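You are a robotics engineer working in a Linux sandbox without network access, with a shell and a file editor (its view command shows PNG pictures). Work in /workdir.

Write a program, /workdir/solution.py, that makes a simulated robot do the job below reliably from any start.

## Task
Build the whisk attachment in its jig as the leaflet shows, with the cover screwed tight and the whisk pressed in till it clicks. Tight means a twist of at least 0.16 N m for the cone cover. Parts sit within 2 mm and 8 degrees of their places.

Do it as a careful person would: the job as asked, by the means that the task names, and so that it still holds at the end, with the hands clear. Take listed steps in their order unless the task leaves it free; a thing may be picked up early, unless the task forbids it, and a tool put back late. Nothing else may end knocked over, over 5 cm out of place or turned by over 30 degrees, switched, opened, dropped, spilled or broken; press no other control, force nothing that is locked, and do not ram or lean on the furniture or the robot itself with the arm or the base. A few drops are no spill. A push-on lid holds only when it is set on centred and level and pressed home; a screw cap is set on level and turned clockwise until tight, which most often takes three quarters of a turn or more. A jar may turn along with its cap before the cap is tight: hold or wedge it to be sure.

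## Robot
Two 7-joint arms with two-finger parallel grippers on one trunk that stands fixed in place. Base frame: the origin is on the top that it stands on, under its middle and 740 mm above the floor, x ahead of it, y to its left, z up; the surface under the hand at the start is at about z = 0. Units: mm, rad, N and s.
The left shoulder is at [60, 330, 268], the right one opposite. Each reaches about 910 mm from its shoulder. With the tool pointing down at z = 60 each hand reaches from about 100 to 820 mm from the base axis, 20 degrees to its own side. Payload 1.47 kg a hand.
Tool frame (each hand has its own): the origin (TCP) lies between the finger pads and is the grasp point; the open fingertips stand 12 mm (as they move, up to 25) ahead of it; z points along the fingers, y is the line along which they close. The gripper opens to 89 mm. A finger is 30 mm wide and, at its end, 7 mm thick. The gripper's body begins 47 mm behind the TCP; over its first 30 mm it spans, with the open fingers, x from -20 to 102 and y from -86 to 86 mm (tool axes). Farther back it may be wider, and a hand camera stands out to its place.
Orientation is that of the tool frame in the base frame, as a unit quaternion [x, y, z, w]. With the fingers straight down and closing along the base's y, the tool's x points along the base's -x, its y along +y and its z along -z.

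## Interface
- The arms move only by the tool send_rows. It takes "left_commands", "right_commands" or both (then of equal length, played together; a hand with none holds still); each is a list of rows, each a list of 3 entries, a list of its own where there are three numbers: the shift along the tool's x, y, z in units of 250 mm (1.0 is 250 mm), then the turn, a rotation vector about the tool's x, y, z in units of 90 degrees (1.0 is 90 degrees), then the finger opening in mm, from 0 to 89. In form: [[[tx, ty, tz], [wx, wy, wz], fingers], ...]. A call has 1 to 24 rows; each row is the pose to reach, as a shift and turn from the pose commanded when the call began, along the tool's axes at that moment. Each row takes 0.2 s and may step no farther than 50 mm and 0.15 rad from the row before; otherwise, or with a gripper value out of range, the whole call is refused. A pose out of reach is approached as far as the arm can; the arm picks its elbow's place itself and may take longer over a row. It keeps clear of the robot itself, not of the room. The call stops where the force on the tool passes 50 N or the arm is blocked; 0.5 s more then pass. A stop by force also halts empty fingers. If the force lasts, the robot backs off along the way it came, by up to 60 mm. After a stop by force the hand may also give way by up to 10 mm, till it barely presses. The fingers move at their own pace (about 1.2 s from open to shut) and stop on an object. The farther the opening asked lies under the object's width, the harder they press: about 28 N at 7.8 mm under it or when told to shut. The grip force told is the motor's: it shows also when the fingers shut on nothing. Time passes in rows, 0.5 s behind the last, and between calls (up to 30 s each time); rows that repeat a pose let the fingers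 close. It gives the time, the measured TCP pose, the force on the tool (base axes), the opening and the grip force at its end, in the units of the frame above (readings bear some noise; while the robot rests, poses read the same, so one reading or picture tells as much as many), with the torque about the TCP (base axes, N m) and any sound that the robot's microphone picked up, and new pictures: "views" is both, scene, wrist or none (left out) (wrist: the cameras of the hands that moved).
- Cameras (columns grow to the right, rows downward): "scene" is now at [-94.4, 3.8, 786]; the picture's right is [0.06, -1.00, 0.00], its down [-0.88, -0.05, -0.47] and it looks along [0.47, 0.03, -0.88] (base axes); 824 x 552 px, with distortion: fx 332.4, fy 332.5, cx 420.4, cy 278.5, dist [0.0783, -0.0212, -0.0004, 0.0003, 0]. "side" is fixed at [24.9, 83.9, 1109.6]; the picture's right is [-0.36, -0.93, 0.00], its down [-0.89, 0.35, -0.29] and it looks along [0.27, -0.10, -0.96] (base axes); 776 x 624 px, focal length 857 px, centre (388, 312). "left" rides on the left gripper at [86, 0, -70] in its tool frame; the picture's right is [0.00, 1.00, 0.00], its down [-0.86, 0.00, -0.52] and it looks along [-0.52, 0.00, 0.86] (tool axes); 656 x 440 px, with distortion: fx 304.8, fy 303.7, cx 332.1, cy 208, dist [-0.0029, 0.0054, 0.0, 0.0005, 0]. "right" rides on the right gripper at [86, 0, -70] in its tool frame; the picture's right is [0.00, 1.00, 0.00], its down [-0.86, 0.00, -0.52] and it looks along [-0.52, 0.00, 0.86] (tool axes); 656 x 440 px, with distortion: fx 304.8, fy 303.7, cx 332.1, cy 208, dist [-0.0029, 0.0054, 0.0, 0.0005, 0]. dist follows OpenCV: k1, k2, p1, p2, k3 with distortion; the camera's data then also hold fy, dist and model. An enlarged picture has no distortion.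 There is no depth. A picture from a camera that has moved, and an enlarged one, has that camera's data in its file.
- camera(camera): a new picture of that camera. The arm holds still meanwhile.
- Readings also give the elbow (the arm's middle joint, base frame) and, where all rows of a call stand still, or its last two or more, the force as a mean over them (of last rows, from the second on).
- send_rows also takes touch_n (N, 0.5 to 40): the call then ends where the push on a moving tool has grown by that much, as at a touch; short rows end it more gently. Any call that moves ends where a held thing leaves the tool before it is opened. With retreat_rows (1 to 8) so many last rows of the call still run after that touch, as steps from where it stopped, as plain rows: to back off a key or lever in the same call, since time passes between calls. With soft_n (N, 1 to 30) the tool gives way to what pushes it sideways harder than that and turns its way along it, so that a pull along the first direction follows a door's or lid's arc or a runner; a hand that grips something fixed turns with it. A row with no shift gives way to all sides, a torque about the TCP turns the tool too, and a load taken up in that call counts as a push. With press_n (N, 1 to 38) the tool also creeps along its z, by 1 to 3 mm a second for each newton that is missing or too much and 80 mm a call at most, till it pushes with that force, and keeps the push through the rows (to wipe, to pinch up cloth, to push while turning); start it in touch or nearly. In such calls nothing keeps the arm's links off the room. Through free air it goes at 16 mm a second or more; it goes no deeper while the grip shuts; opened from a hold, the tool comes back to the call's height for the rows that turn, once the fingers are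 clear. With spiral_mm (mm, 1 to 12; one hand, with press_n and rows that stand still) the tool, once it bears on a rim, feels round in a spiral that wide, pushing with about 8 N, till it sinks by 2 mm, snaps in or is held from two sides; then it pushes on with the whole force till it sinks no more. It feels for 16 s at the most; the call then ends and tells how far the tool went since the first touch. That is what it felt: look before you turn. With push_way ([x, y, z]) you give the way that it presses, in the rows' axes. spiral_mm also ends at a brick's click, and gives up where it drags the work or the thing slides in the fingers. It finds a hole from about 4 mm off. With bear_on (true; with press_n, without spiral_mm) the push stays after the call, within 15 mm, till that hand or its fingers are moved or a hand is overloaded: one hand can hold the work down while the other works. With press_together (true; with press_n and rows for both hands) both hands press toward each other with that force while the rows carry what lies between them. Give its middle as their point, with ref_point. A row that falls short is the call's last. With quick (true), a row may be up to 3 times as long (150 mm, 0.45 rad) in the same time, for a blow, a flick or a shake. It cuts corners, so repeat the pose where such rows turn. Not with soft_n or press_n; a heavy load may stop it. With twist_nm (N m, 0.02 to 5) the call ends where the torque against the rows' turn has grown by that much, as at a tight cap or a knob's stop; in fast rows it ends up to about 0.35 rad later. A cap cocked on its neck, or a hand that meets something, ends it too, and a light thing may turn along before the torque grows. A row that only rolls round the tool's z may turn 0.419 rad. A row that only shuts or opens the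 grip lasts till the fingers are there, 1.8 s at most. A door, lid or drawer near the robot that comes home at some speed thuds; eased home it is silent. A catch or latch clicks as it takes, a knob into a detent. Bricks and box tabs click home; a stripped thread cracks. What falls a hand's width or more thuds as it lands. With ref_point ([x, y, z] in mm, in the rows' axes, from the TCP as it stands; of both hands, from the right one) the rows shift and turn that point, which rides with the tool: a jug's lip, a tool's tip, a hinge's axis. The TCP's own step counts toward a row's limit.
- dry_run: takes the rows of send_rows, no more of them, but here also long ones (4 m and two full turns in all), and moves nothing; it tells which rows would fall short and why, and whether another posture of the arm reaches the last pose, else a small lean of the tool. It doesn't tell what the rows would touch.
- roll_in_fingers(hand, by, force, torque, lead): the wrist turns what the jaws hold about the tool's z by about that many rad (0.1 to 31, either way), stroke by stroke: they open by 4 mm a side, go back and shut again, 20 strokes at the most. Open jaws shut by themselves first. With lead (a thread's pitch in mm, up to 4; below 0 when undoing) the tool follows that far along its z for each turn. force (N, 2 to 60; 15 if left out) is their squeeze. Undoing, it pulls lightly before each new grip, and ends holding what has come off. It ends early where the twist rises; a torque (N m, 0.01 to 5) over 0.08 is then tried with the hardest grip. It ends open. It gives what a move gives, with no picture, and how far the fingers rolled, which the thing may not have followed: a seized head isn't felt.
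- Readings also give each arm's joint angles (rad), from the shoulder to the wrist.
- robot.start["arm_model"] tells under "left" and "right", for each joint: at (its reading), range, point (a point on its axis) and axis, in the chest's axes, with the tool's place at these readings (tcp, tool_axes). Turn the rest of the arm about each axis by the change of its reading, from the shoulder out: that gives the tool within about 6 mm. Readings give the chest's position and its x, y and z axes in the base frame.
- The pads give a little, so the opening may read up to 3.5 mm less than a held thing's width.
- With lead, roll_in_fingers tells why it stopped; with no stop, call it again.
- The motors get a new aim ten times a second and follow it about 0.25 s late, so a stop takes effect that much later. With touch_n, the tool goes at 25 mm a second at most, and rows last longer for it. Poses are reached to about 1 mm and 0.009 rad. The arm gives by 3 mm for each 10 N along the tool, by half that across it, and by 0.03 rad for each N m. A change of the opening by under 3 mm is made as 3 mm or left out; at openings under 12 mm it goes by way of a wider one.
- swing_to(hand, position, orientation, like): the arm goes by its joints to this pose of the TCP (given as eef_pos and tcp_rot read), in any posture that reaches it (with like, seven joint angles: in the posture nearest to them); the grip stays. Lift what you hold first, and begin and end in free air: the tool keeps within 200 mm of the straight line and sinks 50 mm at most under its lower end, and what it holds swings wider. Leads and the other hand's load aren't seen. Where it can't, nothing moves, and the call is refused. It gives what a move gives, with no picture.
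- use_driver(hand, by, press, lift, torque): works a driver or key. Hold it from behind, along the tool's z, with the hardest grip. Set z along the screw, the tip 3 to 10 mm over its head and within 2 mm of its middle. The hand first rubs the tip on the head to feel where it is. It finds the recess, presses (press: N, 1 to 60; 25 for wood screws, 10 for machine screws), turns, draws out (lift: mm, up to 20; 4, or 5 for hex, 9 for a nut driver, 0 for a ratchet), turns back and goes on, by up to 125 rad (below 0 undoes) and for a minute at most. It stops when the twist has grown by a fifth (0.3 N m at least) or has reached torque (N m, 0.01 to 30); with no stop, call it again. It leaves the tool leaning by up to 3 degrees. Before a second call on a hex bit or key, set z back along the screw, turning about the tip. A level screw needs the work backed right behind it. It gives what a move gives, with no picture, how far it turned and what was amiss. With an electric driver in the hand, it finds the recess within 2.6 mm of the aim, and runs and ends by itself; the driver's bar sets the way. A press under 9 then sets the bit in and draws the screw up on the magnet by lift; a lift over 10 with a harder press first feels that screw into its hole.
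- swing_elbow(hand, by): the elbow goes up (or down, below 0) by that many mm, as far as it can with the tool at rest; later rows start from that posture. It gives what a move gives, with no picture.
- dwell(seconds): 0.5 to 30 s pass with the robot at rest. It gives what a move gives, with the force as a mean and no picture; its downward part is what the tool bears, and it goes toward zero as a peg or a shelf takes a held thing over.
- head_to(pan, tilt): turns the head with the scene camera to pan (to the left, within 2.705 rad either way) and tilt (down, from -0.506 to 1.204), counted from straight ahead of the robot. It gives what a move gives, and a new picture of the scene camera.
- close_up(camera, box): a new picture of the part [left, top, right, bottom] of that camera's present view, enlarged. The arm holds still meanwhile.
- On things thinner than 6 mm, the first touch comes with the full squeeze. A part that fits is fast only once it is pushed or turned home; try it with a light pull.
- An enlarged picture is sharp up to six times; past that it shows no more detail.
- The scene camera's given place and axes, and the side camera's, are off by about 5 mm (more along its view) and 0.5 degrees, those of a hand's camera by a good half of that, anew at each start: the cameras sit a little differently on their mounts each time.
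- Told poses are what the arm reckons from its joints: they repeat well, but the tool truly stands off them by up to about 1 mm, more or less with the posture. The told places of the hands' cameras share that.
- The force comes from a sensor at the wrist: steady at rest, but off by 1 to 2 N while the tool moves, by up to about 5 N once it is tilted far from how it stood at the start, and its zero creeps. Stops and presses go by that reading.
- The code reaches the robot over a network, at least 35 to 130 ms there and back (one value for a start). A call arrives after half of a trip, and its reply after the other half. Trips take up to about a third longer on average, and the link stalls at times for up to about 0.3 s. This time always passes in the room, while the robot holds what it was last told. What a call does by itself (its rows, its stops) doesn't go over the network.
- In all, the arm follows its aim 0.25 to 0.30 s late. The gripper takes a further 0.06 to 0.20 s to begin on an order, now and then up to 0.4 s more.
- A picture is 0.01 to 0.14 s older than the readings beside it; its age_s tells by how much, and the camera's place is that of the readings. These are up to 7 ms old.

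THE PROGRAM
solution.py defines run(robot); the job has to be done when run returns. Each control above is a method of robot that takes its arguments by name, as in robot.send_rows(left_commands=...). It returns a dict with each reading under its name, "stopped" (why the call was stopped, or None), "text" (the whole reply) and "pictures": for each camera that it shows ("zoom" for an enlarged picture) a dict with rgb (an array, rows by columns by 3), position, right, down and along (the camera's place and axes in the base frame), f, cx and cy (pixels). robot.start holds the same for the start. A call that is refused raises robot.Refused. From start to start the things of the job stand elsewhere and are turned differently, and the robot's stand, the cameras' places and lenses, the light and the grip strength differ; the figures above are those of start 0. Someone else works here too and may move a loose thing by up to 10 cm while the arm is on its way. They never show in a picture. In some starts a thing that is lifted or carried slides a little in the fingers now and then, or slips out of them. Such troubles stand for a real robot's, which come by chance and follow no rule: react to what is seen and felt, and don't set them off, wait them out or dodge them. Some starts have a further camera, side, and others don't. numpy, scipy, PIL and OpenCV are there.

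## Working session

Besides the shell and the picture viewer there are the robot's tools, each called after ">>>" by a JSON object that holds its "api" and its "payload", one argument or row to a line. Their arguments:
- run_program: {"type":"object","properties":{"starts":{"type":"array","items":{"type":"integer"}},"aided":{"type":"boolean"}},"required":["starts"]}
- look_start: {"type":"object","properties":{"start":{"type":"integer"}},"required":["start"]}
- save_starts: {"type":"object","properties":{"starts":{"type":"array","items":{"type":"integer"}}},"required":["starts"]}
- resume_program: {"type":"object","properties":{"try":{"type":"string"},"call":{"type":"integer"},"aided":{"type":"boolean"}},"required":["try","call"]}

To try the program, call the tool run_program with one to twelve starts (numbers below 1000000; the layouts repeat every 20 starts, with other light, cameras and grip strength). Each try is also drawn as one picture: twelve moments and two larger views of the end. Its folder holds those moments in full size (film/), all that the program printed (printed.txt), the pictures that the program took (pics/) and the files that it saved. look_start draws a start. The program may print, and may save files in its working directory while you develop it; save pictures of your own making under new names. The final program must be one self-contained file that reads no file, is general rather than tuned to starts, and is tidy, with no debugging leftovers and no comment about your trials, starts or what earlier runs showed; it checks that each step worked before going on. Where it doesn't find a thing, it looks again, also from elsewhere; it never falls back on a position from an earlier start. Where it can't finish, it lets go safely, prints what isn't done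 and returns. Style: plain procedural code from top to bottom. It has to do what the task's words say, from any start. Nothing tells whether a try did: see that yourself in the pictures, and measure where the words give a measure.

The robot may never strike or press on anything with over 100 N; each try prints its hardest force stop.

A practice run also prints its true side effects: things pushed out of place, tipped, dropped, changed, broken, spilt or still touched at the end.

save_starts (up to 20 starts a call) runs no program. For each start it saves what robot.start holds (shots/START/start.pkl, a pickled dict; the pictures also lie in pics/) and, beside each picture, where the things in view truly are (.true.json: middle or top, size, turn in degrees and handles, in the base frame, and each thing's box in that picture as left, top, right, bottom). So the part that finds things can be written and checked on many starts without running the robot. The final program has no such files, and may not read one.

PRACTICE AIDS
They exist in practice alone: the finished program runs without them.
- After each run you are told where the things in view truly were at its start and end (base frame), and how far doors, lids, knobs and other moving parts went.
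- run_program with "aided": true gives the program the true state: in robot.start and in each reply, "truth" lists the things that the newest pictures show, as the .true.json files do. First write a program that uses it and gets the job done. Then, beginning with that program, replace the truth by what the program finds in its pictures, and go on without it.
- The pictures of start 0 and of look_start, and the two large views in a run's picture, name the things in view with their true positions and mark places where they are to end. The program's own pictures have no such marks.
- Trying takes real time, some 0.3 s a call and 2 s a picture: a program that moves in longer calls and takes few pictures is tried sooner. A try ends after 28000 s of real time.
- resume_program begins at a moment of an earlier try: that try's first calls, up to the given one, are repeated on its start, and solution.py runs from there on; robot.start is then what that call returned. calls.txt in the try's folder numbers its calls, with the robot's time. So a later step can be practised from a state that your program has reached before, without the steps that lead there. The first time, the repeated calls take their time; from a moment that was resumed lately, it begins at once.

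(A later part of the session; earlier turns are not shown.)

View /workdir/tmp/ov0.png

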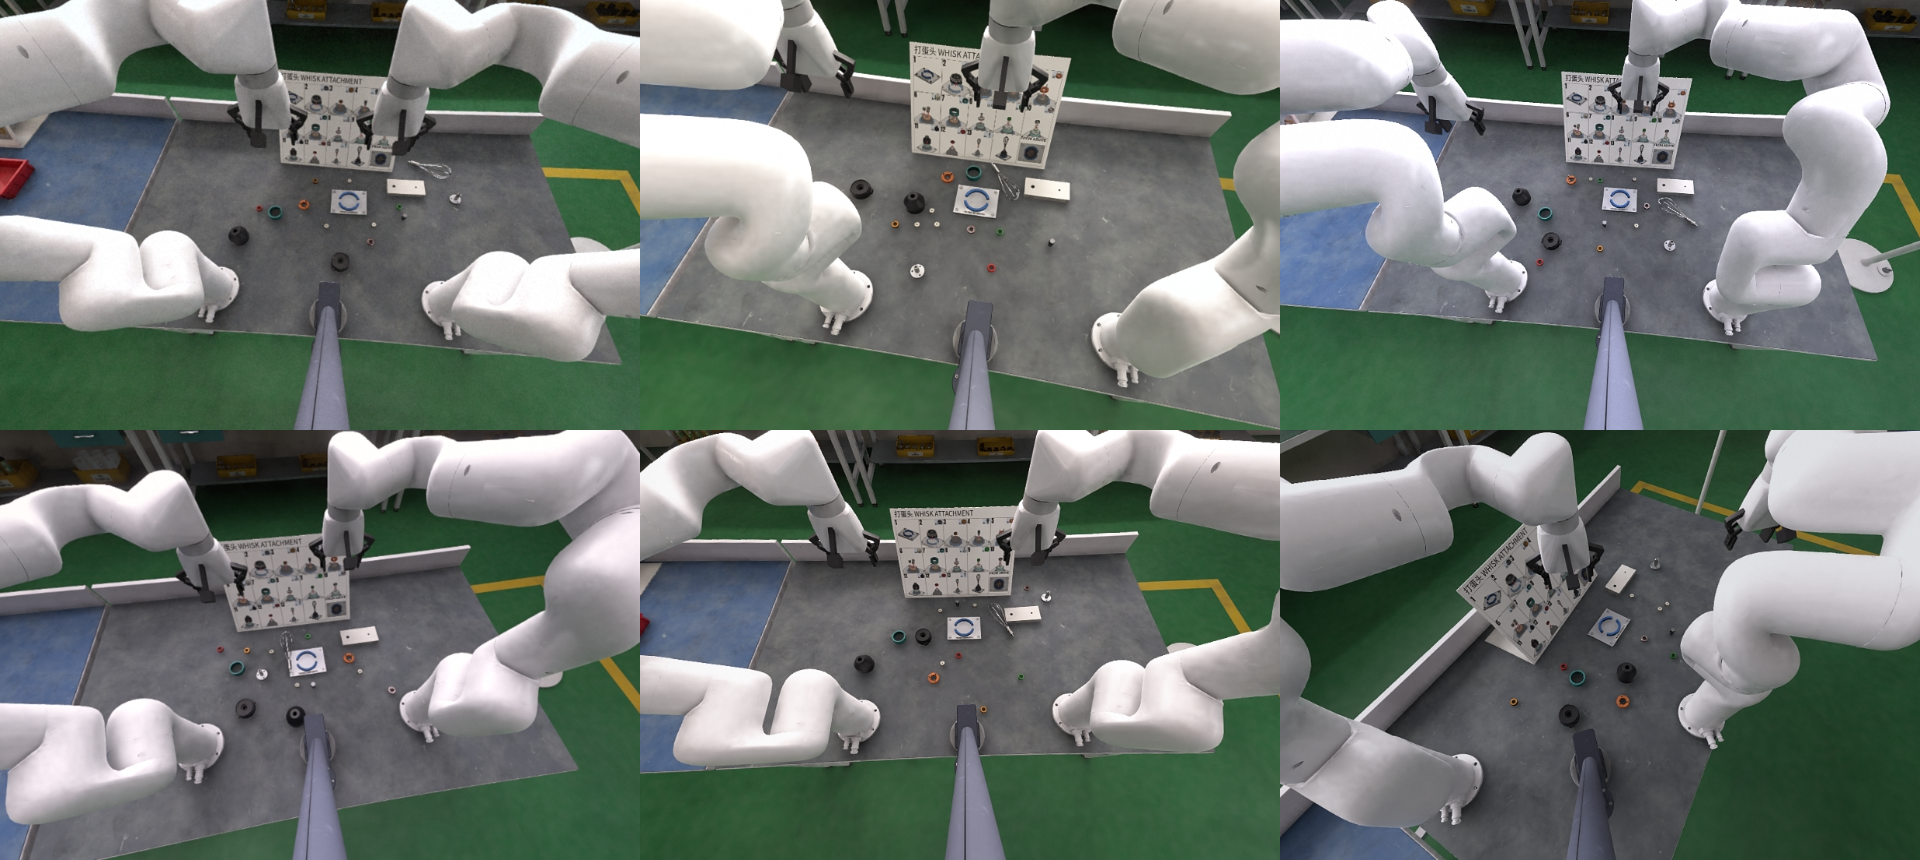

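View /workdir/tmp/ov1.png

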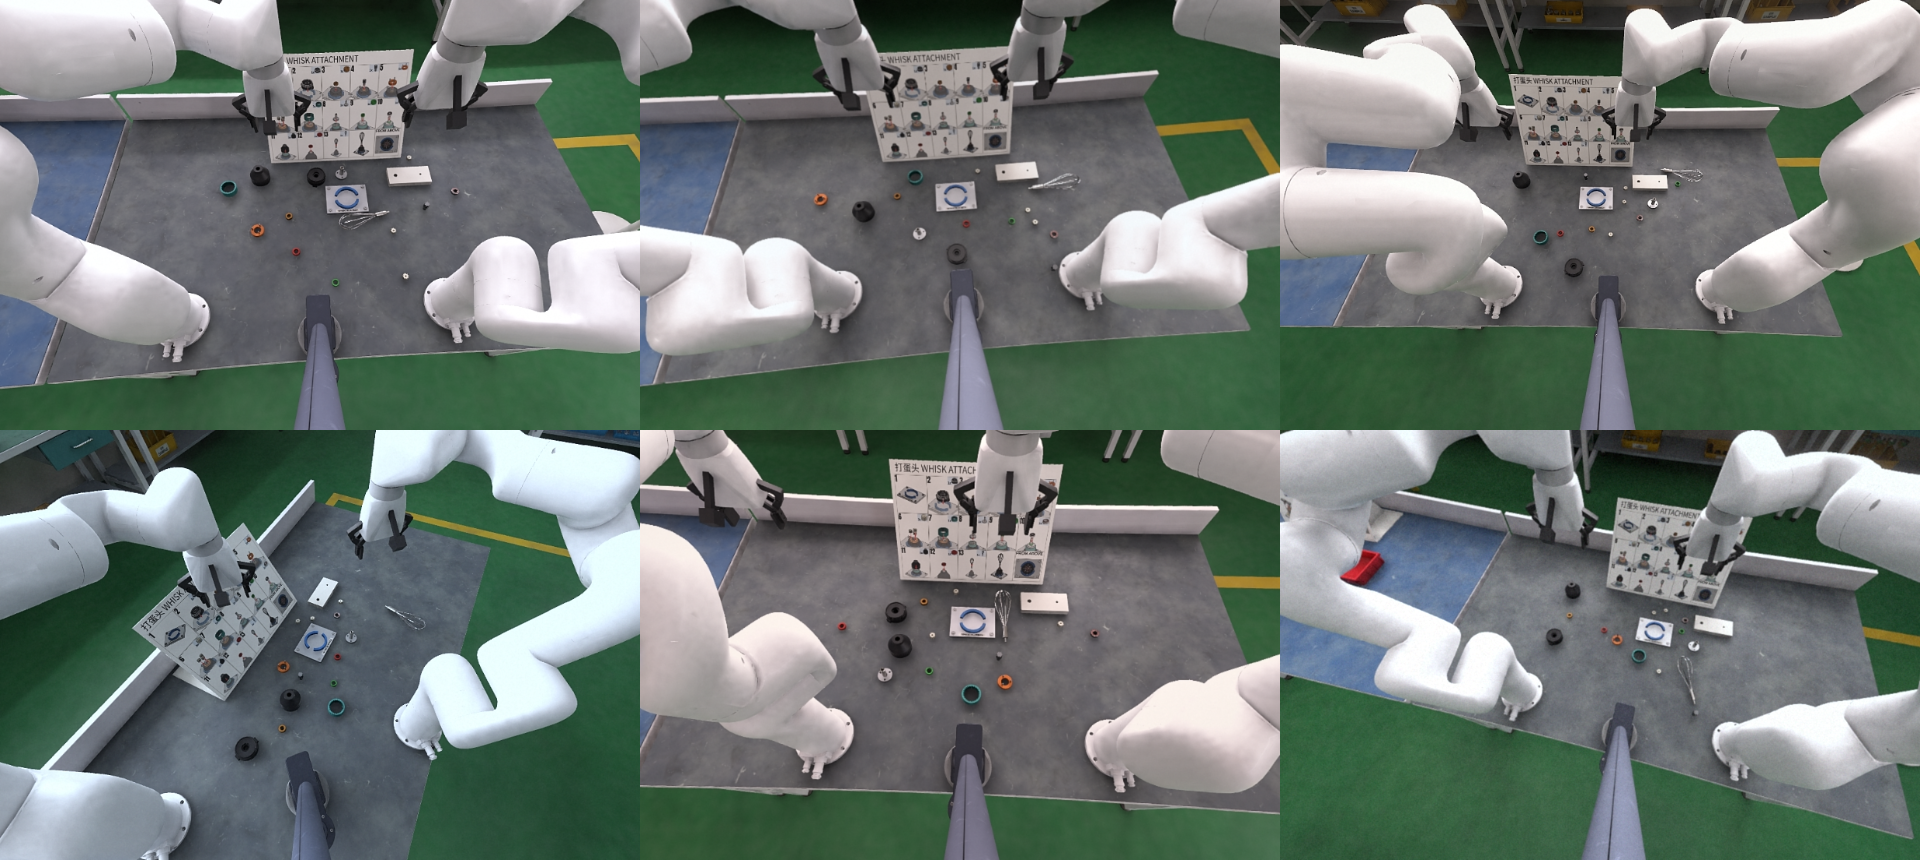

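View /workdir/tmp/ov2.png

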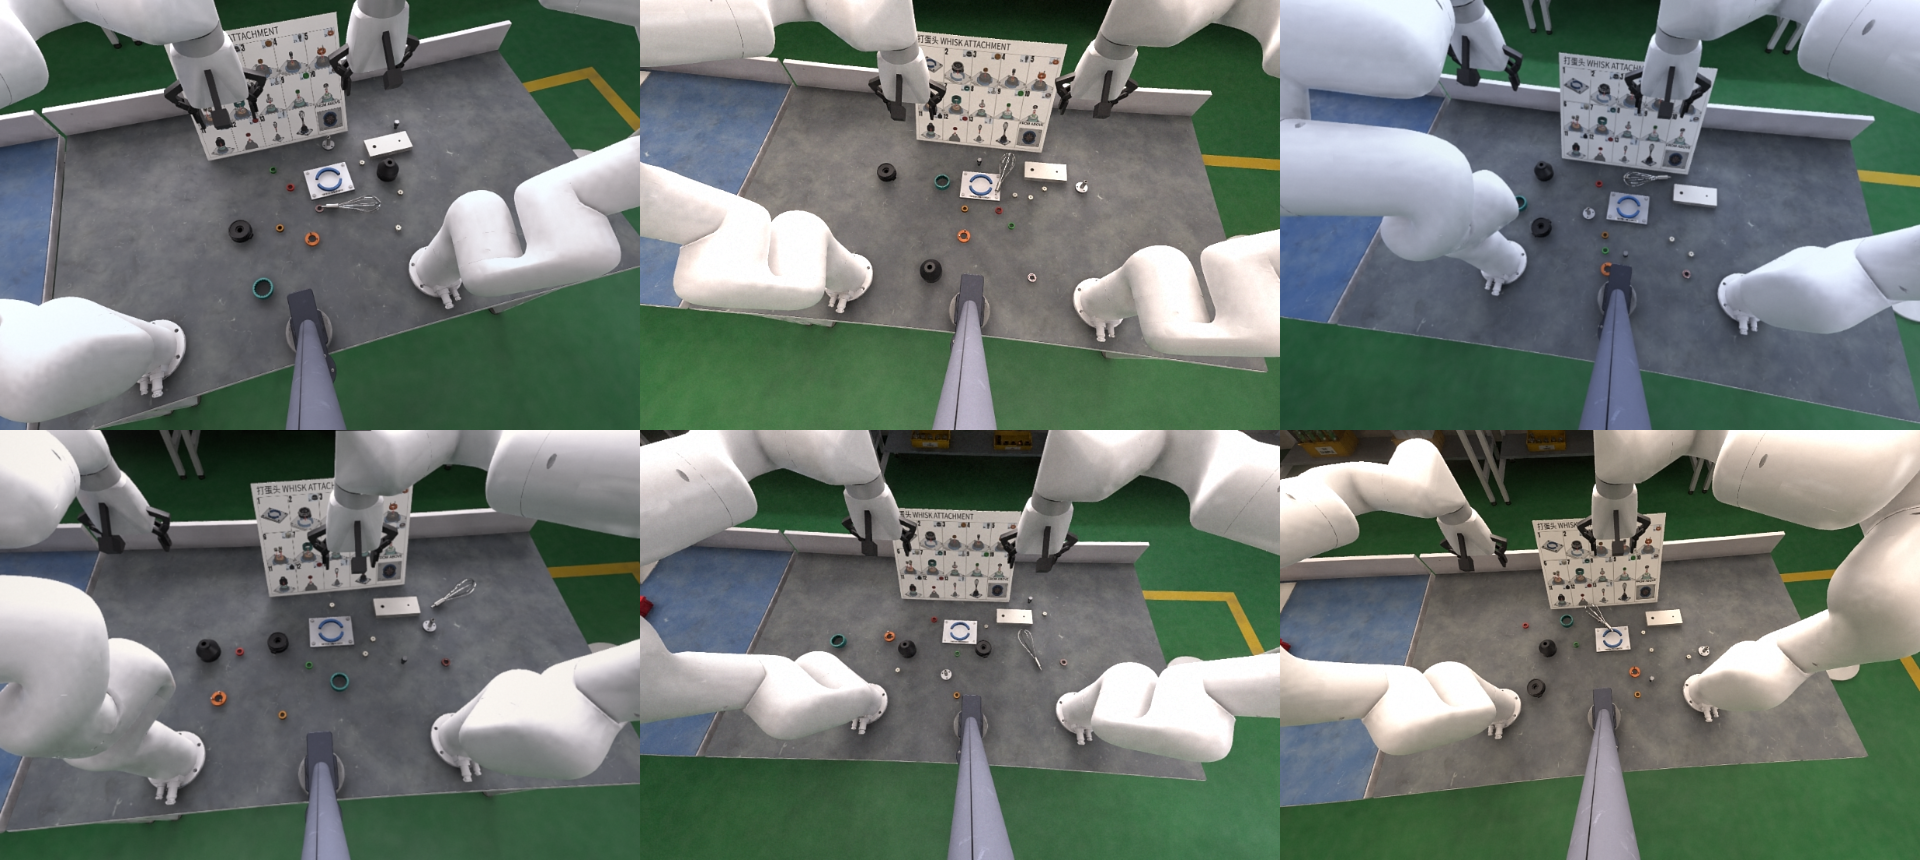

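```bash
cd /workdir; cat > dev/truth.py <<'E'
import json,glob
def truth(s):
    d={}
    for f in sorted(glob.glob(f'/workdir/shots/{s}/pics/*.true.json')):
        for t in json.load(open(f))['things']:
            d[(t['name'],tuple(t['centre']))]=t
    return sorted(d.values(),key=lambda t:t['name'])
if __name__=='__main__':
    for s in range(20):
        T=truth(s)
        print('==',s,len(T),'; '.join(f"{t['name'].split()[0][:4]}{t['name'].split()[-1][:4]} {int(t['centre'][0])},{int(t['centre'][1])},{int(t['centre'][2])}"+(f" y{int(t['yaw'])}" if t['name'] in('leaflet','balloon whisk','whisk holder') else '')+(f" T{t['tilt']}" if t['tilt'] else '') for t in T))
    import collections
    print(collections.Counter((t['name'],tuple(t['size'])) for s in range(20) for t in truth(s)))
E
python3 dev/truth.py
cat > solution.py <<'E'
import numpy as np
from scipy.spatial.transform import Rotation as Rot
from PIL import Image

def run(robot):
    r = robot.send_rows(left_commands=[[[0, 0.16*i, 0],[0,0,0],89] for i in range(1,7)], right_commands=[[[0, -0.16*i, 0],[0,0,0],89] for i in range(1,7)], views="scene")
    print(r['text'])
    r = robot.head_to(pan=0.0, tilt=0.75)
    print(r['text'])
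    p = r['pictures']['scene']
    def proj(X):
        d=np.array(X)-p['position']
        z=d@p['along']
        return p['cx']+p['f']*(d@p['right'])/z, p['cy']+p['f']*(d@p['down'])/z
    u0,v0=proj([680,210,265]); u1,v1=proj([680,-210,265]); u2,v2=proj([540,0,0])
    print(u0,v0,u1,v1,u2,v2)
    r=robot.close_up(camera='scene',box=[u0-10,v0-10,u1+10,v2+10])
    print(r['text'], {k:(v.shape if k=='rgb' else v) for k,v in r['pictures']['zoom'].items()})
E
```

```text
== 0 16 ballwhis 539,-338,16 y64 T82; conecove 225,302,26; gearcup 160,-28,12; leafleaf 626,-1,133 y-92; outpspin 414,-417,20; plancarr 359,106,11; plangear 468,-50,5; plangear 296,-136,5; plangear 281,22,5; ringgear 319,199,9; spacspac 372,-224,4; spinbear 235,-124,4; splaseal 335,258,4; sunpini 327,-235,15; whishold 450,-250,8 y-90; widebush 462,75,4
== 1 16 ballwhis 459,-19,15 y106 T83; conecove 341,226,26; gearcup 362,392,12; leafleaf 624,70,133 y-90; outpspin 146,172,20; plancarr 450,150,11; plangear 277,204,5; plangear 286,149,5; plangear 327,172,5; ringgear 474,73,9; spacspac 292,-28,4; spinbear 287,52,4; splaseal 185,-17,4; sunpini 277,-167,15; whishold 450,-150,8 y-90; widebush 269,265,4
== 2 16 ballwhis 339,-204,15 y165 T83; conecove 355,355,26; gearcup 198,217,12; leafleaf 632,13,133 y-90; outpspin 217,-174,20; plancarr 451,190,11; plangear 460,117,5; plangear 473,-49,5; plangear 279,-63,5; ringgear 296,257,9; spacspac 459,81,4; spinbear 362,-97,4; splaseal 125,242,4; sunpini 272,46,15; whishold 450,-200,8 y-90; widebush 186,54,4
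== 3 16 ballwhis 322,59,21 y-180 T87; conecove 97,53,26; gearcup 149,206,12; leafleaf 533,25,133 y-91; outpspin 255,154,20; plancarr 271,-147,11; plangear 199,41,5; plangear 336,118,5; plangear 215,-174,5; ringgear 289,234,9; spacspac 380,-15,4; spinbear 137,-262,4; splaseal 375,295,4; sunpini 187,-11,15; whishold 350,-200,8 y-90; widebush 355,203,4
== 4 16 ballwhis 405,-142,15 y137 T83; conecove 244,341,26; gearcup 347,149,12; leafleaf 624,20,133 y-90; outpspin 508,-326,20; plancarr 189,107,11; plangear 460,90,5; plangear 481,-44,5; plangear 240,78,5; ringgear 347,235,9; spacspac 184,-185,4; spinbear 560,-259,4; splaseal 269,22,4; sunpini 486,22,15; whishold 431,-222,8 y-88; widebush 79,-54,4
== 5 16 ballwhis 342,-483,15 y-177 T83; conecove 232,-162,26; gearcup 149,31,12; leafleaf 555,39,133 y-41; outpspin 637,-396,20; plancarr 151,-128,11; plangear 437,-343,5; plangear 518,-266,5; plangear 452,-375,5; ringgear 252,-14,9; spacspac 255,-323,4; spinbear 338,-255,4; splaseal 304,20,4; sunpini 334,-347,15; whishold 601,-247,8 y-45; widebush 229,178,4
== 6 16 ballwhis 308,-145,15 y-162 T83; conecove 472,161,26; gearcup 463,-12,12; leafleaf 624,-80,133 y-90; outpspin 471,-91,20; plancarr 290,163,11; plangear 266,-223,5; plangear 133,-233,5; plangear 522,-315,5; ringgear 433,254,9; spacspac 127,-47,4; spinbear 388,-430,4; splaseal 219,55,4; sunpini 335,-328,15; whishold 450,-300,8 y-90; widebush 330,74,4
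== 7 16 ballwhis 343,-307,15 y20 T83; conecove 297,278,26; gearcup 144,9,12; leafleaf 574,20,133 y-90; outpspin 214,114,20; plancarr 352,411,11; plangear 223,-229,5; plangear 264,-214,5; plangear 416,-76,5; ringgear 407,124,9; spacspac 233,-161,4; spinbear 181,-277,4; splaseal 235,-25,4; sunpini 81,-252,15; whishold 400,-200,8 y-90; widebush 345,181,4
== 8 15 ballwhis 490,-271,16 y71 T82; conecove 448,335,26; gearcup 119,112,12; leafleaf 625,123,133 y-90; outpspin 359,-157,20; plangear 365,-53,5; plangear 425,-59,5; plangear 235,-5,5; ringgear 219,231,9; spacspac 448,-256,4; spinbear 302,-108,4; splaseal 237,168,4; sunpini 468,93,15; whishold 450,-150,8 y-90; widebush 255,61,4
== 9 16 ballwhis 400,-467,16 y25 T82; conecove 242,-24,26; gearcup 155,119,12; leafleaf 523,69,133 y-46; outpspin 385,-269,20; plancarr 358,-32,11; plangear 542,-292,5; plangear 504,-175,5; plangear 510,-124,5; ringgear 178,-139,9; spacspac 253,-159,4; spinbear 490,-259,4; splaseal 334,-202,4; sunpini 303,-72,15; whishold 601,-247,8 y-45; widebush 174,20,4
== 10 16 ballwhis 399,-85,15 y-103 T83; conecove 294,189,26; gearcup 399,214,12; leafleaf 615,9,133 y-90; outpspin 213,217,20; plancarr 207,-86,11; plangear 384,-241,5; plangear 332,108,5; plangear 481,52,5; ringgear 169,-3,9; spacspac 229,107,4; spinbear 359,-331,4; splaseal 351,355,4; sunpini 273,-71,15; whishold 450,-200,8 y-90; widebush 442,142,4
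== 11 16 ballwhis 223,-182,16 y-158 T82; conecove 483,290,26; gearcup 273,295,12; leafleaf 631,-43,133 y-91; outpspin 353,-191,20; plancarr 316,75,11; plangear 460,-35,5; plangear 231,-87,5; plangear 480,-76,5; ringgear 269,-12,9; spacspac 405,-144,4; spinbear 454,-152,4; splaseal 345,130,4; sunpini 119,-211,15; whishold 450,-250,8 y-90; widebush 374,271,4
== 12 16 ballwhis 282,-184,17 y153 T85; conecove 363,-317,26; gearcup 290,112,12; leafleaf 633,-43,133 y-90; outpspin 501,-182,20; plancarr 221,-61,11; plangear 411,-258,5; plangear 191,-284,5; plangear 289,-328,5; ringgear 127,82,9; spacspac 457,-6,4; spinbear 301,-102,4; splaseal 387,-41,4; sunpini 510,-397,15; whishold 450,-350,8 y-90; widebush 273,13,4
== 13 16 ballwhis 425,-67,20 y165 T86; conecove 95,112,26; gearcup 395,300,12; leafleaf 630,18,133 y-91; outpspin 406,-311,20; plancarr 207,35,11; plangear 388,-198,5; plangear 354,-155,5; plangear 357,-107,5; ringgear 378,121,9; spacspac 254,-100,4; spinbear 107,-160,4; splaseal 301,-61,4; sunpini 463,12,15; whishold 450,-200,8 y-90; widebush 295,42,4
== 14 16 ballwhis 389,-48,15 y-2 T83; conecove 368,287,26; gearcup 176,250,12; leafleaf 527,32,133 y-91; outpspin 243,118,20; plancarr 81,36,11; plangear 389,21,5; plangear 159,-194,5; plangear 196,-138,5; ringgear 244,337,9; spacspac 134,51,4; spinbear 100,-183,4; splaseal 352,104,4; sunpini 128,-9,15; whishold 350,-200,8 y-90; widebush 181,58,4
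== 15 16 ballwhis 480,-424,15 y44 T83; conecove 336,288,26; gearcup 351,101,12; leafleaf 623,-76,133 y-87; outpspin 379,-334,20; plancarr 200,250,11; plangear 301,-139,5; plangear 471,-60,5; plangear 346,-167,5; ringgear 222,-60,9; spacspac 277,17,4; spinbear 263,-353,4; splaseal 331,206,4; sunpini 271,-239,15; whishold 450,-250,8 y-90; widebush 145,89,4
== 16 16 ballwhis 267,-201,16 y-156 T82; conecove 249,230,26; gearcup 265,-36,12; leafleaf 566,77,133 y-90; outpspin 164,88,20; plancarr 299,303,11; plangear 173,252,5; plangear 356,-45,5; plangear 420,-265,5; ringgear 271,474,9; spacspac 242,55,4; spinbear 227,-311,4; splaseal 379,150,4; sunpini 475,-211,15; whishold 400,-150,8 y-90; widebush 96,48,4
== 17 16 ballwhis 364,-8,23 y123 T91; conecove 257,185,26; gearcup 117,220,12; leafleaf 524,-30,133 y-90; outpspin 205,-368,20; plancarr 148,-116,11; plangear 296,-166,5; plangear 188,-311,5; plangear 223,-185,5; ringgear 367,117,9; spacspac 267,84,4; spinbear 367,-7,4; splaseal 362,273,4; sunpini 114,-167,15; whishold 350,-250,8 y-90; widebush 68,-115,4
== 18 16 ballwhis 265,-365,15 y-106 T83; conecove 298,235,26; gearcup 436,118,12; leafleaf 628,17,133 y-89; outpspin 276,-100,20; plancarr 346,117,11; plangear 201,77,5; plangear 265,22,5; plangear 376,-123,5; ringgear 320,397,9; spacspac 230,-47,4; spinbear 490,-10,4; splaseal 282,61,4; sunpini 456,-92,15; whishold 450,-200,8 y-90; widebush 340,-185,4
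== 19 16 ballwhis 148,-229,16 y-172 T82; conecove 206,338,26; gearcup 206,20,12; leafleaf 615,-13,133 y-94; outpspin 335,-107,20; plancarr 419,163,11; plangear 281,78,5; plangear 299,-26,5; plangear 298,39,5; ringgear 358,89,9; spacspac 220,-124,4; spinbear 182,-54,4; splaseal 186,219,4; sunpini 123,-88,15; whishold 450,-200,8 y-90; widebush 290,299,4
Counter({('planet gear', (13.0, 13.0, 10.0)): 60, ('balloon whisk', (47.0, 47.0, 159.0)): 20, ('cone cover', (59.0, 59.0, 52.0)): 20, ('gearbox cup', (65.0, 58.0, 24.0)): 20, ('leaflet', (420.0, 193.0, 265.0)): 20, ('output spindle', (37.0, 37.0, 41.0)): 20, ('ring gear', (46.0, 47.0, 18.0)): 20, ('spacer', (18.0, 18.0, 8.0)): 20, ('spindle bearing', (22.0, 22.0, 8.0)): 20, ('splash seal', (21.0, 21.0, 8.0)): 20, ('sun pinion', (15.0, 15.0, 29.0)): 20, ('whisk holder', (130.0, 60.0, 16.0)): 20, ('wide bush', (20.0, 20.0, 9.0)): 20, ('planet carrier', (37.0, 37.0, 23.0)): 19})
```

>>> {"api": "run_program", "payload": {
  "starts": [0],
  "aided": true
}}

```text
start 0: the program ran to its end; ended at 3 s after 3 calls; force stops 0; side effects: none; picture: runs/003_start0/film.png
truly, at the start (base frame, mm): gearbox cup middle [160.0, -28.0, 12.0], turned -45.0 degrees; wide bush middle [462.0, 75.0, 4.0], turned -163.0 degrees; sun pinion middle [327.0, -235.0, 15.0], turned -82.0 degrees; planet carrier middle [359.0, 106.0, 11.0], turned -119.0 degrees; planet gear middle [468.0, -50.0, 5.0], turned -40.0 degrees; planet gear middle [296.0, -136.0, 5.0], turned 113.0 degrees; planet gear middle [281.0, 22.0, 5.0], turned 93.0 degrees; ring gear middle [319.0, 199.0, 9.0], turned -178.0 degrees; output spindle middle [414.0, -417.0, 20.0], turned -125.0 degrees; spacer middle [372.0, -224.0, 4.0],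 turned 25.0 degrees; spindle bearing middle [235.0, -124.0, 4.0], turned -3.0 degrees; cone cover middle [225.0, 302.0, 26.0], turned -8.0 degrees; splash seal middle [335.0, 258.0, 4.0], turned -2.0 degrees; balloon whisk middle [539.0, -338.0, 16.0], turned 64.0 degrees; whisk holder middle [450.0, -250.0, 8.0], turned -90.0 degrees; leaflet middle [626.0, -1.0, 133.0], turned -92.0 degrees
truly, at the end (base frame, mm): gearbox cup middle [160.0, -28.0, 12.0], turned -45.0 degrees; wide bush middle [462.0, 75.0, 4.0], turned -163.0 degrees; sun pinion middle [327.0, -235.0, 15.0], turned -82.0 degrees; planet carrier middle [359.0, 106.0, 11.0], turned -119.0 degrees; planet gear middle [468.0, -50.0, 5.0], turned -40.0 degrees; planet gear middle [296.0, -136.0, 5.0], turned 113.0 degrees; planet gear middle [281.0, 22.0, 5.0], turned 93.0 degrees; ring gear middle [319.0, 199.0, 9.0], turned -178.0 degrees; output spindle middle [414.0, -417.0, 20.0], turned -125.0 degrees; spacer middle [372.0, -224.0, 4.0], turned 25.0 degrees; spindle bearing middle [235.0, -124.0, 4.0], turned -3.0 degrees; cone cover middle [225.0, 302.0, 26.0], turned -8.0 degrees; splash seal middle [335.0, 258.0, 4.0], turned -2.0 degrees; balloon whisk middle [539.0, -338.0, 16.0], turned 64.0 degrees; whisk holder middle [450.0, -250.0, 8.0], turned -90.0 degrees
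time_s: 2.0
left_eef_pos: [359.3, 396.0, 321.4]
left_tcp_rot: [0.0, 1.0, -0.001, 0.001]
left_wrist_force: [-0.2, -0.5, 0.2]
left_wrist_torque: [0.06, -0.04, 0.0]
left_width: 88.9
left_grasp_force: 0.0
left_joint angles: [0.836, -0.86, -0.682, 2.271, -0.497, 1.599, -2.808]
left_elbow: [-47.0, 497.8, 490.1]
right_eef_pos: [371.3, -363.5, 304.8]
right_tcp_rot: [0.0, 1.0, 0.001, 0.0]
right_wrist_force: [0.0, 0.1, 0.2]
right_wrist_torque: [-0.01, 0.0, 0.0]
right_width: 88.9
right_grasp_force: 0.1
right_joint angles: [0.698, -0.719, -0.581, 2.32, -0.37, 1.461, -2.861]
right_elbow: [-44.1, -455.2, 517.0]
left joints allow a turn about the tool's z of: [1.222, -6.283]
right joints allow a turn about the tool's z of: [6.283, -1.222]
chest position: [-0.1, -0.0, 268.0]
chest axes: [[1.0, 0.0, 0.0], [0.0, 1.0, 0.0], [0.0, 0.0, 1.0]]
head pan, tilt: [0.058, 1.086]
time_s: 3.3
left_eef_pos: [359.2, 395.2, 321.4]
left_tcp_rot: [0.0, 1.0, 0.0, 0.0]
left_wrist_force: [-0.3, -0.4, 0.1]
left_wrist_torque: [0.06, -0.04, 0.0]
left_width: 88.9
left_grasp_force: 0.2
left_joint angles: [0.838, -0.859, -0.681, 2.271, -0.497, 1.599, -2.806]
left_elbow: [-45.9, 496.9, 489.9]
right_eef_pos: [371.4, -363.0, 304.8]
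right_tcp_rot: [0.0, 1.0, 0.0, 0.0]
right_wrist_force: [0.1, 0.0, 0.1]
right_wrist_torque: [0.01, 0.01, 0.0]
right_width: 88.9
right_grasp_force: 0.0
right_joint angles: [0.698, -0.717, -0.579, 2.32, -0.37, 1.461, -2.859]
right_elbow: [-44.2, -454.8, 518.0]
chest position: [-0.1, -0.0, 268.0]
chest axes: [[1.0, 0.0, 0.0], [0.0, 1.0, 0.0], [0.0, 0.0, 1.0]]
head pan, tilt: [0.0, 0.749]
344.70556884105787 237.5721055161355 495.6833571232246 237.51915508799564 420.24463247448256 336.6533951992997
4.62 times; it has an f, cx and cy of its own {'position': array([-7.450e+01, -1.000e-01,  8.116e+02]), 'right': array([-6.e-04, -1.e+00,  0.e+00]), 'down': array([-6.813e-01,  4.000e-04, -7.320e-01]), 'along': array([ 7.320e-01, -4.000e-04, -6.813e-01]), 'f': 1537.3, 'cx': 412.9, 'cy': 234.7, 'age_s': 0.026, 'rgb': (549, 824, 3)}
```

```bash
cd /workdir; ls -R runs/003_start0; cat runs/003_start0/calls.txt
```

```text
runs/003_start0:
calls.txt
film
film.png
pics
printed.txt
solution.py

runs/003_start0/film:
00_0s.png
01_0s.png
02_2s.png
03_2s.png
04_2s.png
05_2s.png
06_3s.png
07_3s.png
08_3s.png
09_3s.png
10_3s.png
11_3s.png

runs/003_start0/pics:
000_left.json
000_left.png
000_right.json
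000_right.png
000_scene.json
000_scene.png
000_side.json
000_side.png
001_scene.json
001_scene.png
002_scene.json
002_scene.png
003_zoom.json
003_zoom.png
1 2.0 s send_rows
2 3.3 s head_to
3 3.4 s close_up
```

View /workdir/runs/003_start0/film.png

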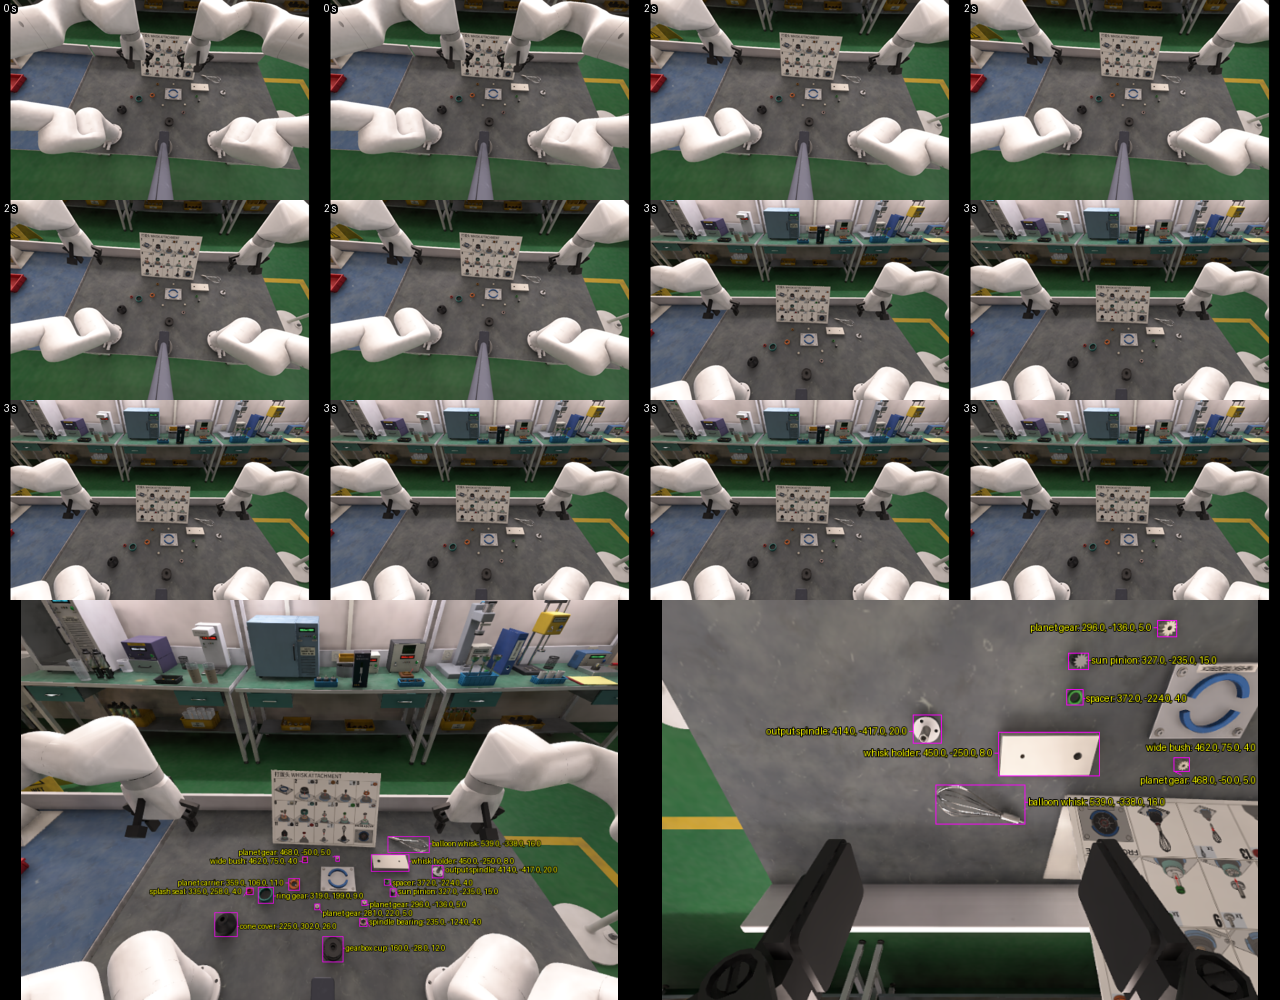

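```bash
cd /workdir; cat > dev/lib0.py <<'E'
import numpy as np, cv2, pickle
from scipy.spatial.transform import Rotation as Rot
from PIL import Image

S = {}
def down(yaw):
    return Rot.from_euler('z', yaw).as_matrix() @ np.diag([-1., 1., -1.])
def note(r):
    for k, v in r.items():
        if k not in ('pictures',): S[k] = v
    return r
def pose(h):
    return np.array(S[h + '_eef_pos'], float), Rot.from_quat(S[h + '_tcp_rot']).as_matrix()
def rows_to(h, p, R, grip, step=45., turn=0.14, nmin=1):
    p0, R0 = pose(h)
    t = R0.T @ (np.array(p, float) - p0); w = Rot.from_matrix(R0.T @ R).as_rotvec()
    n = int(max(nmin, np.ceil(np.linalg.norm(t) / step), np.ceil(np.linalg.norm(w) / turn)))
    return [[list(t * i / n / 250), list(w * i / n / (np.pi / 2)), float(grip)] for i in range(1, n + 1)]
def move(robot, h, p, R, grip=89, step=45., hold=0, **kw):
    while True:
        rows = rows_to(h, p, R, grip, step)
        rows += [rows[-1]] * hold
        r = note(robot.send_rows(**{h + '_commands': rows[:24]}, **kw))
        if len(rows) <= 24 or r['stopped']: return r
def proj(p, X):
    d = np.atleast_2d(np.array(X, float)) - p['position']
    x = d @ p['right'] / (d @ p['along']); y = d @ p['down'] / (d @ p['along'])
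    if p.get('dist') is not None:
        k1, k2, p1, p2, k3 = p['dist']; r2 = x * x + y * y; g = 1 + k1 * r2 + k2 * r2 * r2 + k3 * r2 ** 3
        x, y = x * g + 2 * p1 * x * y + p2 * (r2 + 2 * x * x), y * g + p1 * (r2 + 2 * y * y) + 2 * p2 * x * y
    return np.stack([p['cx'] + p['f'] * x, p['cy'] + p.get('fy', p['f']) * y], -1)
def zoom(robot, cam, p, X, half):
    u, v = proj(p, X)[0]
    z = (np.array(X) - p['position']) @ p['along']
    s = half * p['f'] / z
    H, W = p['rgb'].shape[:2]
    return robot.close_up(camera=cam, box=[float(max(0, u - s * W / H)), float(max(0, v - s)), float(min(W, u + s * W / H)), float(min(H, v + s))])['pictures']['zoom']
def save(name, p):
    Image.fromarray(p['rgb']).save(name + '.png')
E
cat > dev/e1.py <<'E'
def run(robot):
    note(robot.start)
    move(robot,'left',[360,420,320],down(0))
    # leaflet: bottom edge near x=530, top edge near x=722
    R=down(0)@Rot.from_euler('y',0.35).as_matrix()
    print(R)
    R=Rot.from_euler('y',-0.45).as_matrix()@down(0)
    r=move(robot,'right',[400,0,330],R,views='wrist')
    print(r['text'])
    p=r['pictures']['right']
    save('leaf_all',p)
    pickle.dump(p,open('leaf_all.pkl','wb'))
E
cat dev/lib0.py dev/e1.py > solution.py
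```

```text
(no output)
```

>>> {"api": "run_program", "payload": {
  "starts": [0],
  "aided": true
}}

```text
start 0: the program ran to its end; ended at 5 s after 2 calls; force stops 0; side effects: none; picture: runs/004_start0/film.png
truly, at the start (base frame, mm): gearbox cup middle [160.0, -28.0, 12.0], turned -45.0 degrees; wide bush middle [462.0, 75.0, 4.0], turned -163.0 degrees; sun pinion middle [327.0, -235.0, 15.0], turned -82.0 degrees; planet carrier middle [359.0, 106.0, 11.0], turned -119.0 degrees; planet gear middle [468.0, -50.0, 5.0], turned -40.0 degrees; planet gear middle [296.0, -136.0, 5.0], turned 113.0 degrees; planet gear middle [281.0, 22.0, 5.0], turned 93.0 degrees; ring gear middle [319.0, 199.0, 9.0], turned -178.0 degrees; output spindle middle [414.0, -417.0, 20.0], turned -125.0 degrees; spacer middle [372.0, -224.0, 4.0], turned 25.0 degrees; spindle bearing middle [235.0, -124.0, 4.0], turned -3.0 degrees; cone cover middle [225.0, 302.0, 26.0], turned -8.0 degrees; splash seal middle [335.0, 258.0, 4.0], turned -2.0 degrees; balloon whisk middle [539.0, -338.0, 16.0], turned 64.0 degrees; whisk holder middle [450.0, -250.0, 8.0], turned -90.0 degrees; leaflet middle [626.0, -1.0, 133.0], turned -92.0 degrees
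truly, at the end (base frame, mm): gearbox cup middle [160.0, -28.0, 12.0], turned -45.0 degrees; wide bush middle [462.0, 75.0, 4.0], turned -163.0 degrees; sun pinion middle [327.0, -235.0, 15.0], turned -82.0 degrees; planet carrier middle [359.0, 106.0, 11.0], turned -119.0 degrees; planet gear middle [468.0, -50.0, 5.0], turned -40.0 degrees; planet gear middle [296.0, -136.0, 5.0], turned 113.0 degrees; planet gear middle [281.0, 22.0, 5.0], turned 93.0 degrees; ring gear middle [319.0, 199.0, 9.0], turned -178.0 degrees; output spindle middle [414.0, -417.0, 20.0], turned -125.0 degrees; spacer middle [372.0, -224.0, 4.0], turned 25.0 degrees; spindle bearing middle [235.0, -124.0, 4.0], turned -3.0 degrees; cone cover middle [225.0, 302.0, 26.0], turned -8.0 degrees; splash seal middle [335.0, 258.0, 4.0], turned -2.0 degrees; balloon whisk middle [539.0, -338.0, 16.0], turned 64.0 degrees; leaflet middle [626.0, -1.0, 133.0], turned -92.0 degrees; whisk holder middle [450.0, -250.0, 8.0], turned -90.0 degrees
[[-0.93937271  0.         -0.34289781]
 [ 0.          1.          0.        ]
 [ 0.34289781  0.         -0.93937271]]
time_s: 4.9
left_eef_pos: [360.1, 419.4, 320.3]
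left_tcp_rot: [0.0, 1.0, 0.0, 0.0]
left_wrist_force: [-0.3, -0.2, 0.0]
left_wrist_torque: [0.03, -0.04, 0.0]
left_width: 88.9
left_grasp_force: 0.1
left_joint angles: [0.82, -0.869, -0.719, 2.255, -0.527, 1.607, -2.857]
left_elbow: [-50.0, 498.8, 487.1]
right_eef_pos: [400.3, -0.5, 330.1]
right_tcp_rot: [0.001, 0.975, 0.0, 0.221]
right_wrist_force: [-0.2, -0.2, -0.1]
right_wrist_torque: [0.02, -0.02, 0.02]
right_width: 88.9
right_grasp_force: 0.0
right_joint angles: [0.953, -0.241, -0.033, 2.112, -0.422, 1.03, -2.046]
right_elbow: [49.9, -347.0, 564.9]
right joints allow a turn about the tool's z of: [5.236, -1.047]
chest position: [-0.1, -0.0, 268.0]
chest axes: [[1.0, 0.0, 0.0], [0.0, 1.0, 0.0], [0.0, 0.0, 1.0]]
head pan, tilt: [0.058, 1.086]
```

View /workdir/runs/003_start0/pics/003_zoom.png

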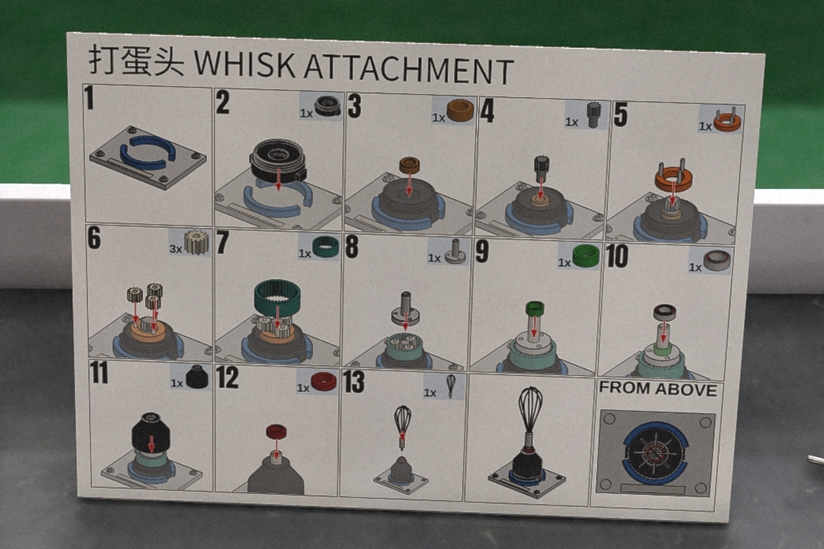

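```bash
cd /workdir; ls runs/004_start0; cat > dev/e1.py <<'E'
def run(robot):
    note(robot.start)
    move(robot,'left',[360,420,320],down(0))
    R=Rot.from_euler('y',-0.45).as_matrix()@down(0)
    r=move(robot,'right',[400,0,330],R,views='wrist')
    p=r['pictures']['right']
    a=np.radians(-2); ex=np.array([np.sin(a),-np.cos(a),0.])  # leaflet right
    fw=np.array([np.cos(a),np.sin(a),0.])
    for row in range(3):
        for col in range(5):
            t=[0.72,0.44,0.16][row]
            X=np.array([626,-1,0.])+ex*(col-2)*80+fw*(t-0.5)*150+np.array([0,0,265*t])
            z=zoom(robot,'right',p,X,50)
            save(f'leaf_{row}{col}',z)
E
cat dev/lib0.py dev/e1.py > solution.py
```

```text
calls.txt
film
film.png
leaf_all.pkl
leaf_all.png
pics
printed.txt
solution.py
```

>>> {"api": "run_program", "payload": {
  "starts": [0],
  "aided": true
}}

```text
start 0: the program ran to its end; ended at 9 s after 17 calls; force stops 0; side effects: none; picture: runs/005_start0/film.png
truly, at the start (base frame, mm): gearbox cup middle [160.0, -28.0, 12.0], turned -45.0 degrees; wide bush middle [462.0, 75.0, 4.0], turned -163.0 degrees; sun pinion middle [327.0, -235.0, 15.0], turned -82.0 degrees; planet carrier middle [359.0, 106.0, 11.0], turned -119.0 degrees; planet gear middle [468.0, -50.0, 5.0], turned -40.0 degrees; planet gear middle [296.0, -136.0, 5.0], turned 113.0 degrees; planet gear middle [281.0, 22.0, 5.0], turned 93.0 degrees; ring gear middle [319.0, 199.0, 9.0], turned -178.0 degrees; output spindle middle [414.0, -417.0, 20.0], turned -125.0 degrees; spacer middle [372.0, -224.0, 4.0], turned 25.0 degrees; spindle bearing middle [235.0, -124.0, 4.0], turned -3.0 degrees; cone cover middle [225.0, 302.0, 26.0], turned -8.0 degrees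; splash seal middle [335.0, 258.0, 4.0], turned -2.0 degrees; balloon whisk middle [539.0, -338.0, 16.0], turned 64.0 degrees; whisk holder middle [450.0, -250.0, 8.0], turned -90.0 degrees; leaflet middle [626.0, -1.0, 133.0], turned -92.0 degrees
truly, at the end (base frame, mm): gearbox cup middle [160.0, -28.0, 12.0], turned -45.0 degrees; wide bush middle [462.0, 75.0, 4.0], turned -163.0 degrees; sun pinion middle [327.0, -235.0, 15.0], turned -82.0 degrees; planet carrier middle [359.0, 106.0, 11.0], turned -119.0 degrees; planet gear middle [468.0, -50.0, 5.0], turned -40.0 degrees; planet gear middle [296.0, -136.0, 5.0], turned 113.0 degrees; planet gear middle [281.0, 22.0, 5.0], turned 93.0 degrees; ring gear middle [319.0, 199.0, 9.0], turned -178.0 degrees; output spindle middle [414.0, -417.0, 20.0], turned -125.0 degrees; spacer middle [372.0, -224.0, 4.0], turned 25.0 degrees; spindle bearing middle [235.0, -124.0, 4.0], turned -3.0 degrees; cone cover middle [225.0, 302.0, 26.0], turned -8.0 degrees; splash seal middle [335.0, 258.0, 4.0], turned -2.0 degrees; balloon whisk middle [539.0, -338.0, 16.0], turned 64.0 degrees; leaflet middle [626.0, -1.0, 133.0], turned -92.0 degrees; whisk holder middle [450.0, -250.0, 8.0], turned -90.0 degrees
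```

```bash
cd /workdir; python3 -c "
import cv2,numpy as np
ims=[cv2.imread(f'runs/005_start0/leaf_{r}{c}.png') for r in range(3) for c in range(5)]
print([i.shape for i in ims])
ims=[cv2.resize(cv2.rotate(i,cv2.ROTATE_180),(656,440))[:,90:570] for i in ims]
cv2.imwrite('tmp/a.png',np.vstack([np.hstack(ims[1:5]),np.hstack(ims[5:9]),np.hstack(ims[9:13])]))
cv2.imwrite('tmp/b.png',cv2.resize(np.hstack(ims[13:15]),None,fx=1.5,fy=1.5))
"
```

```text
[(444, 656, 3), (444, 656, 3), (444, 656, 3), (444, 656, 3), (444, 656, 3), (444, 656, 3), (444, 656, 3), (444, 656, 3), (444, 656, 3), (444, 656, 3), (444, 656, 3), (444, 656, 3), (444, 656, 3), (444, 656, 3), (444, 656, 3)]
```

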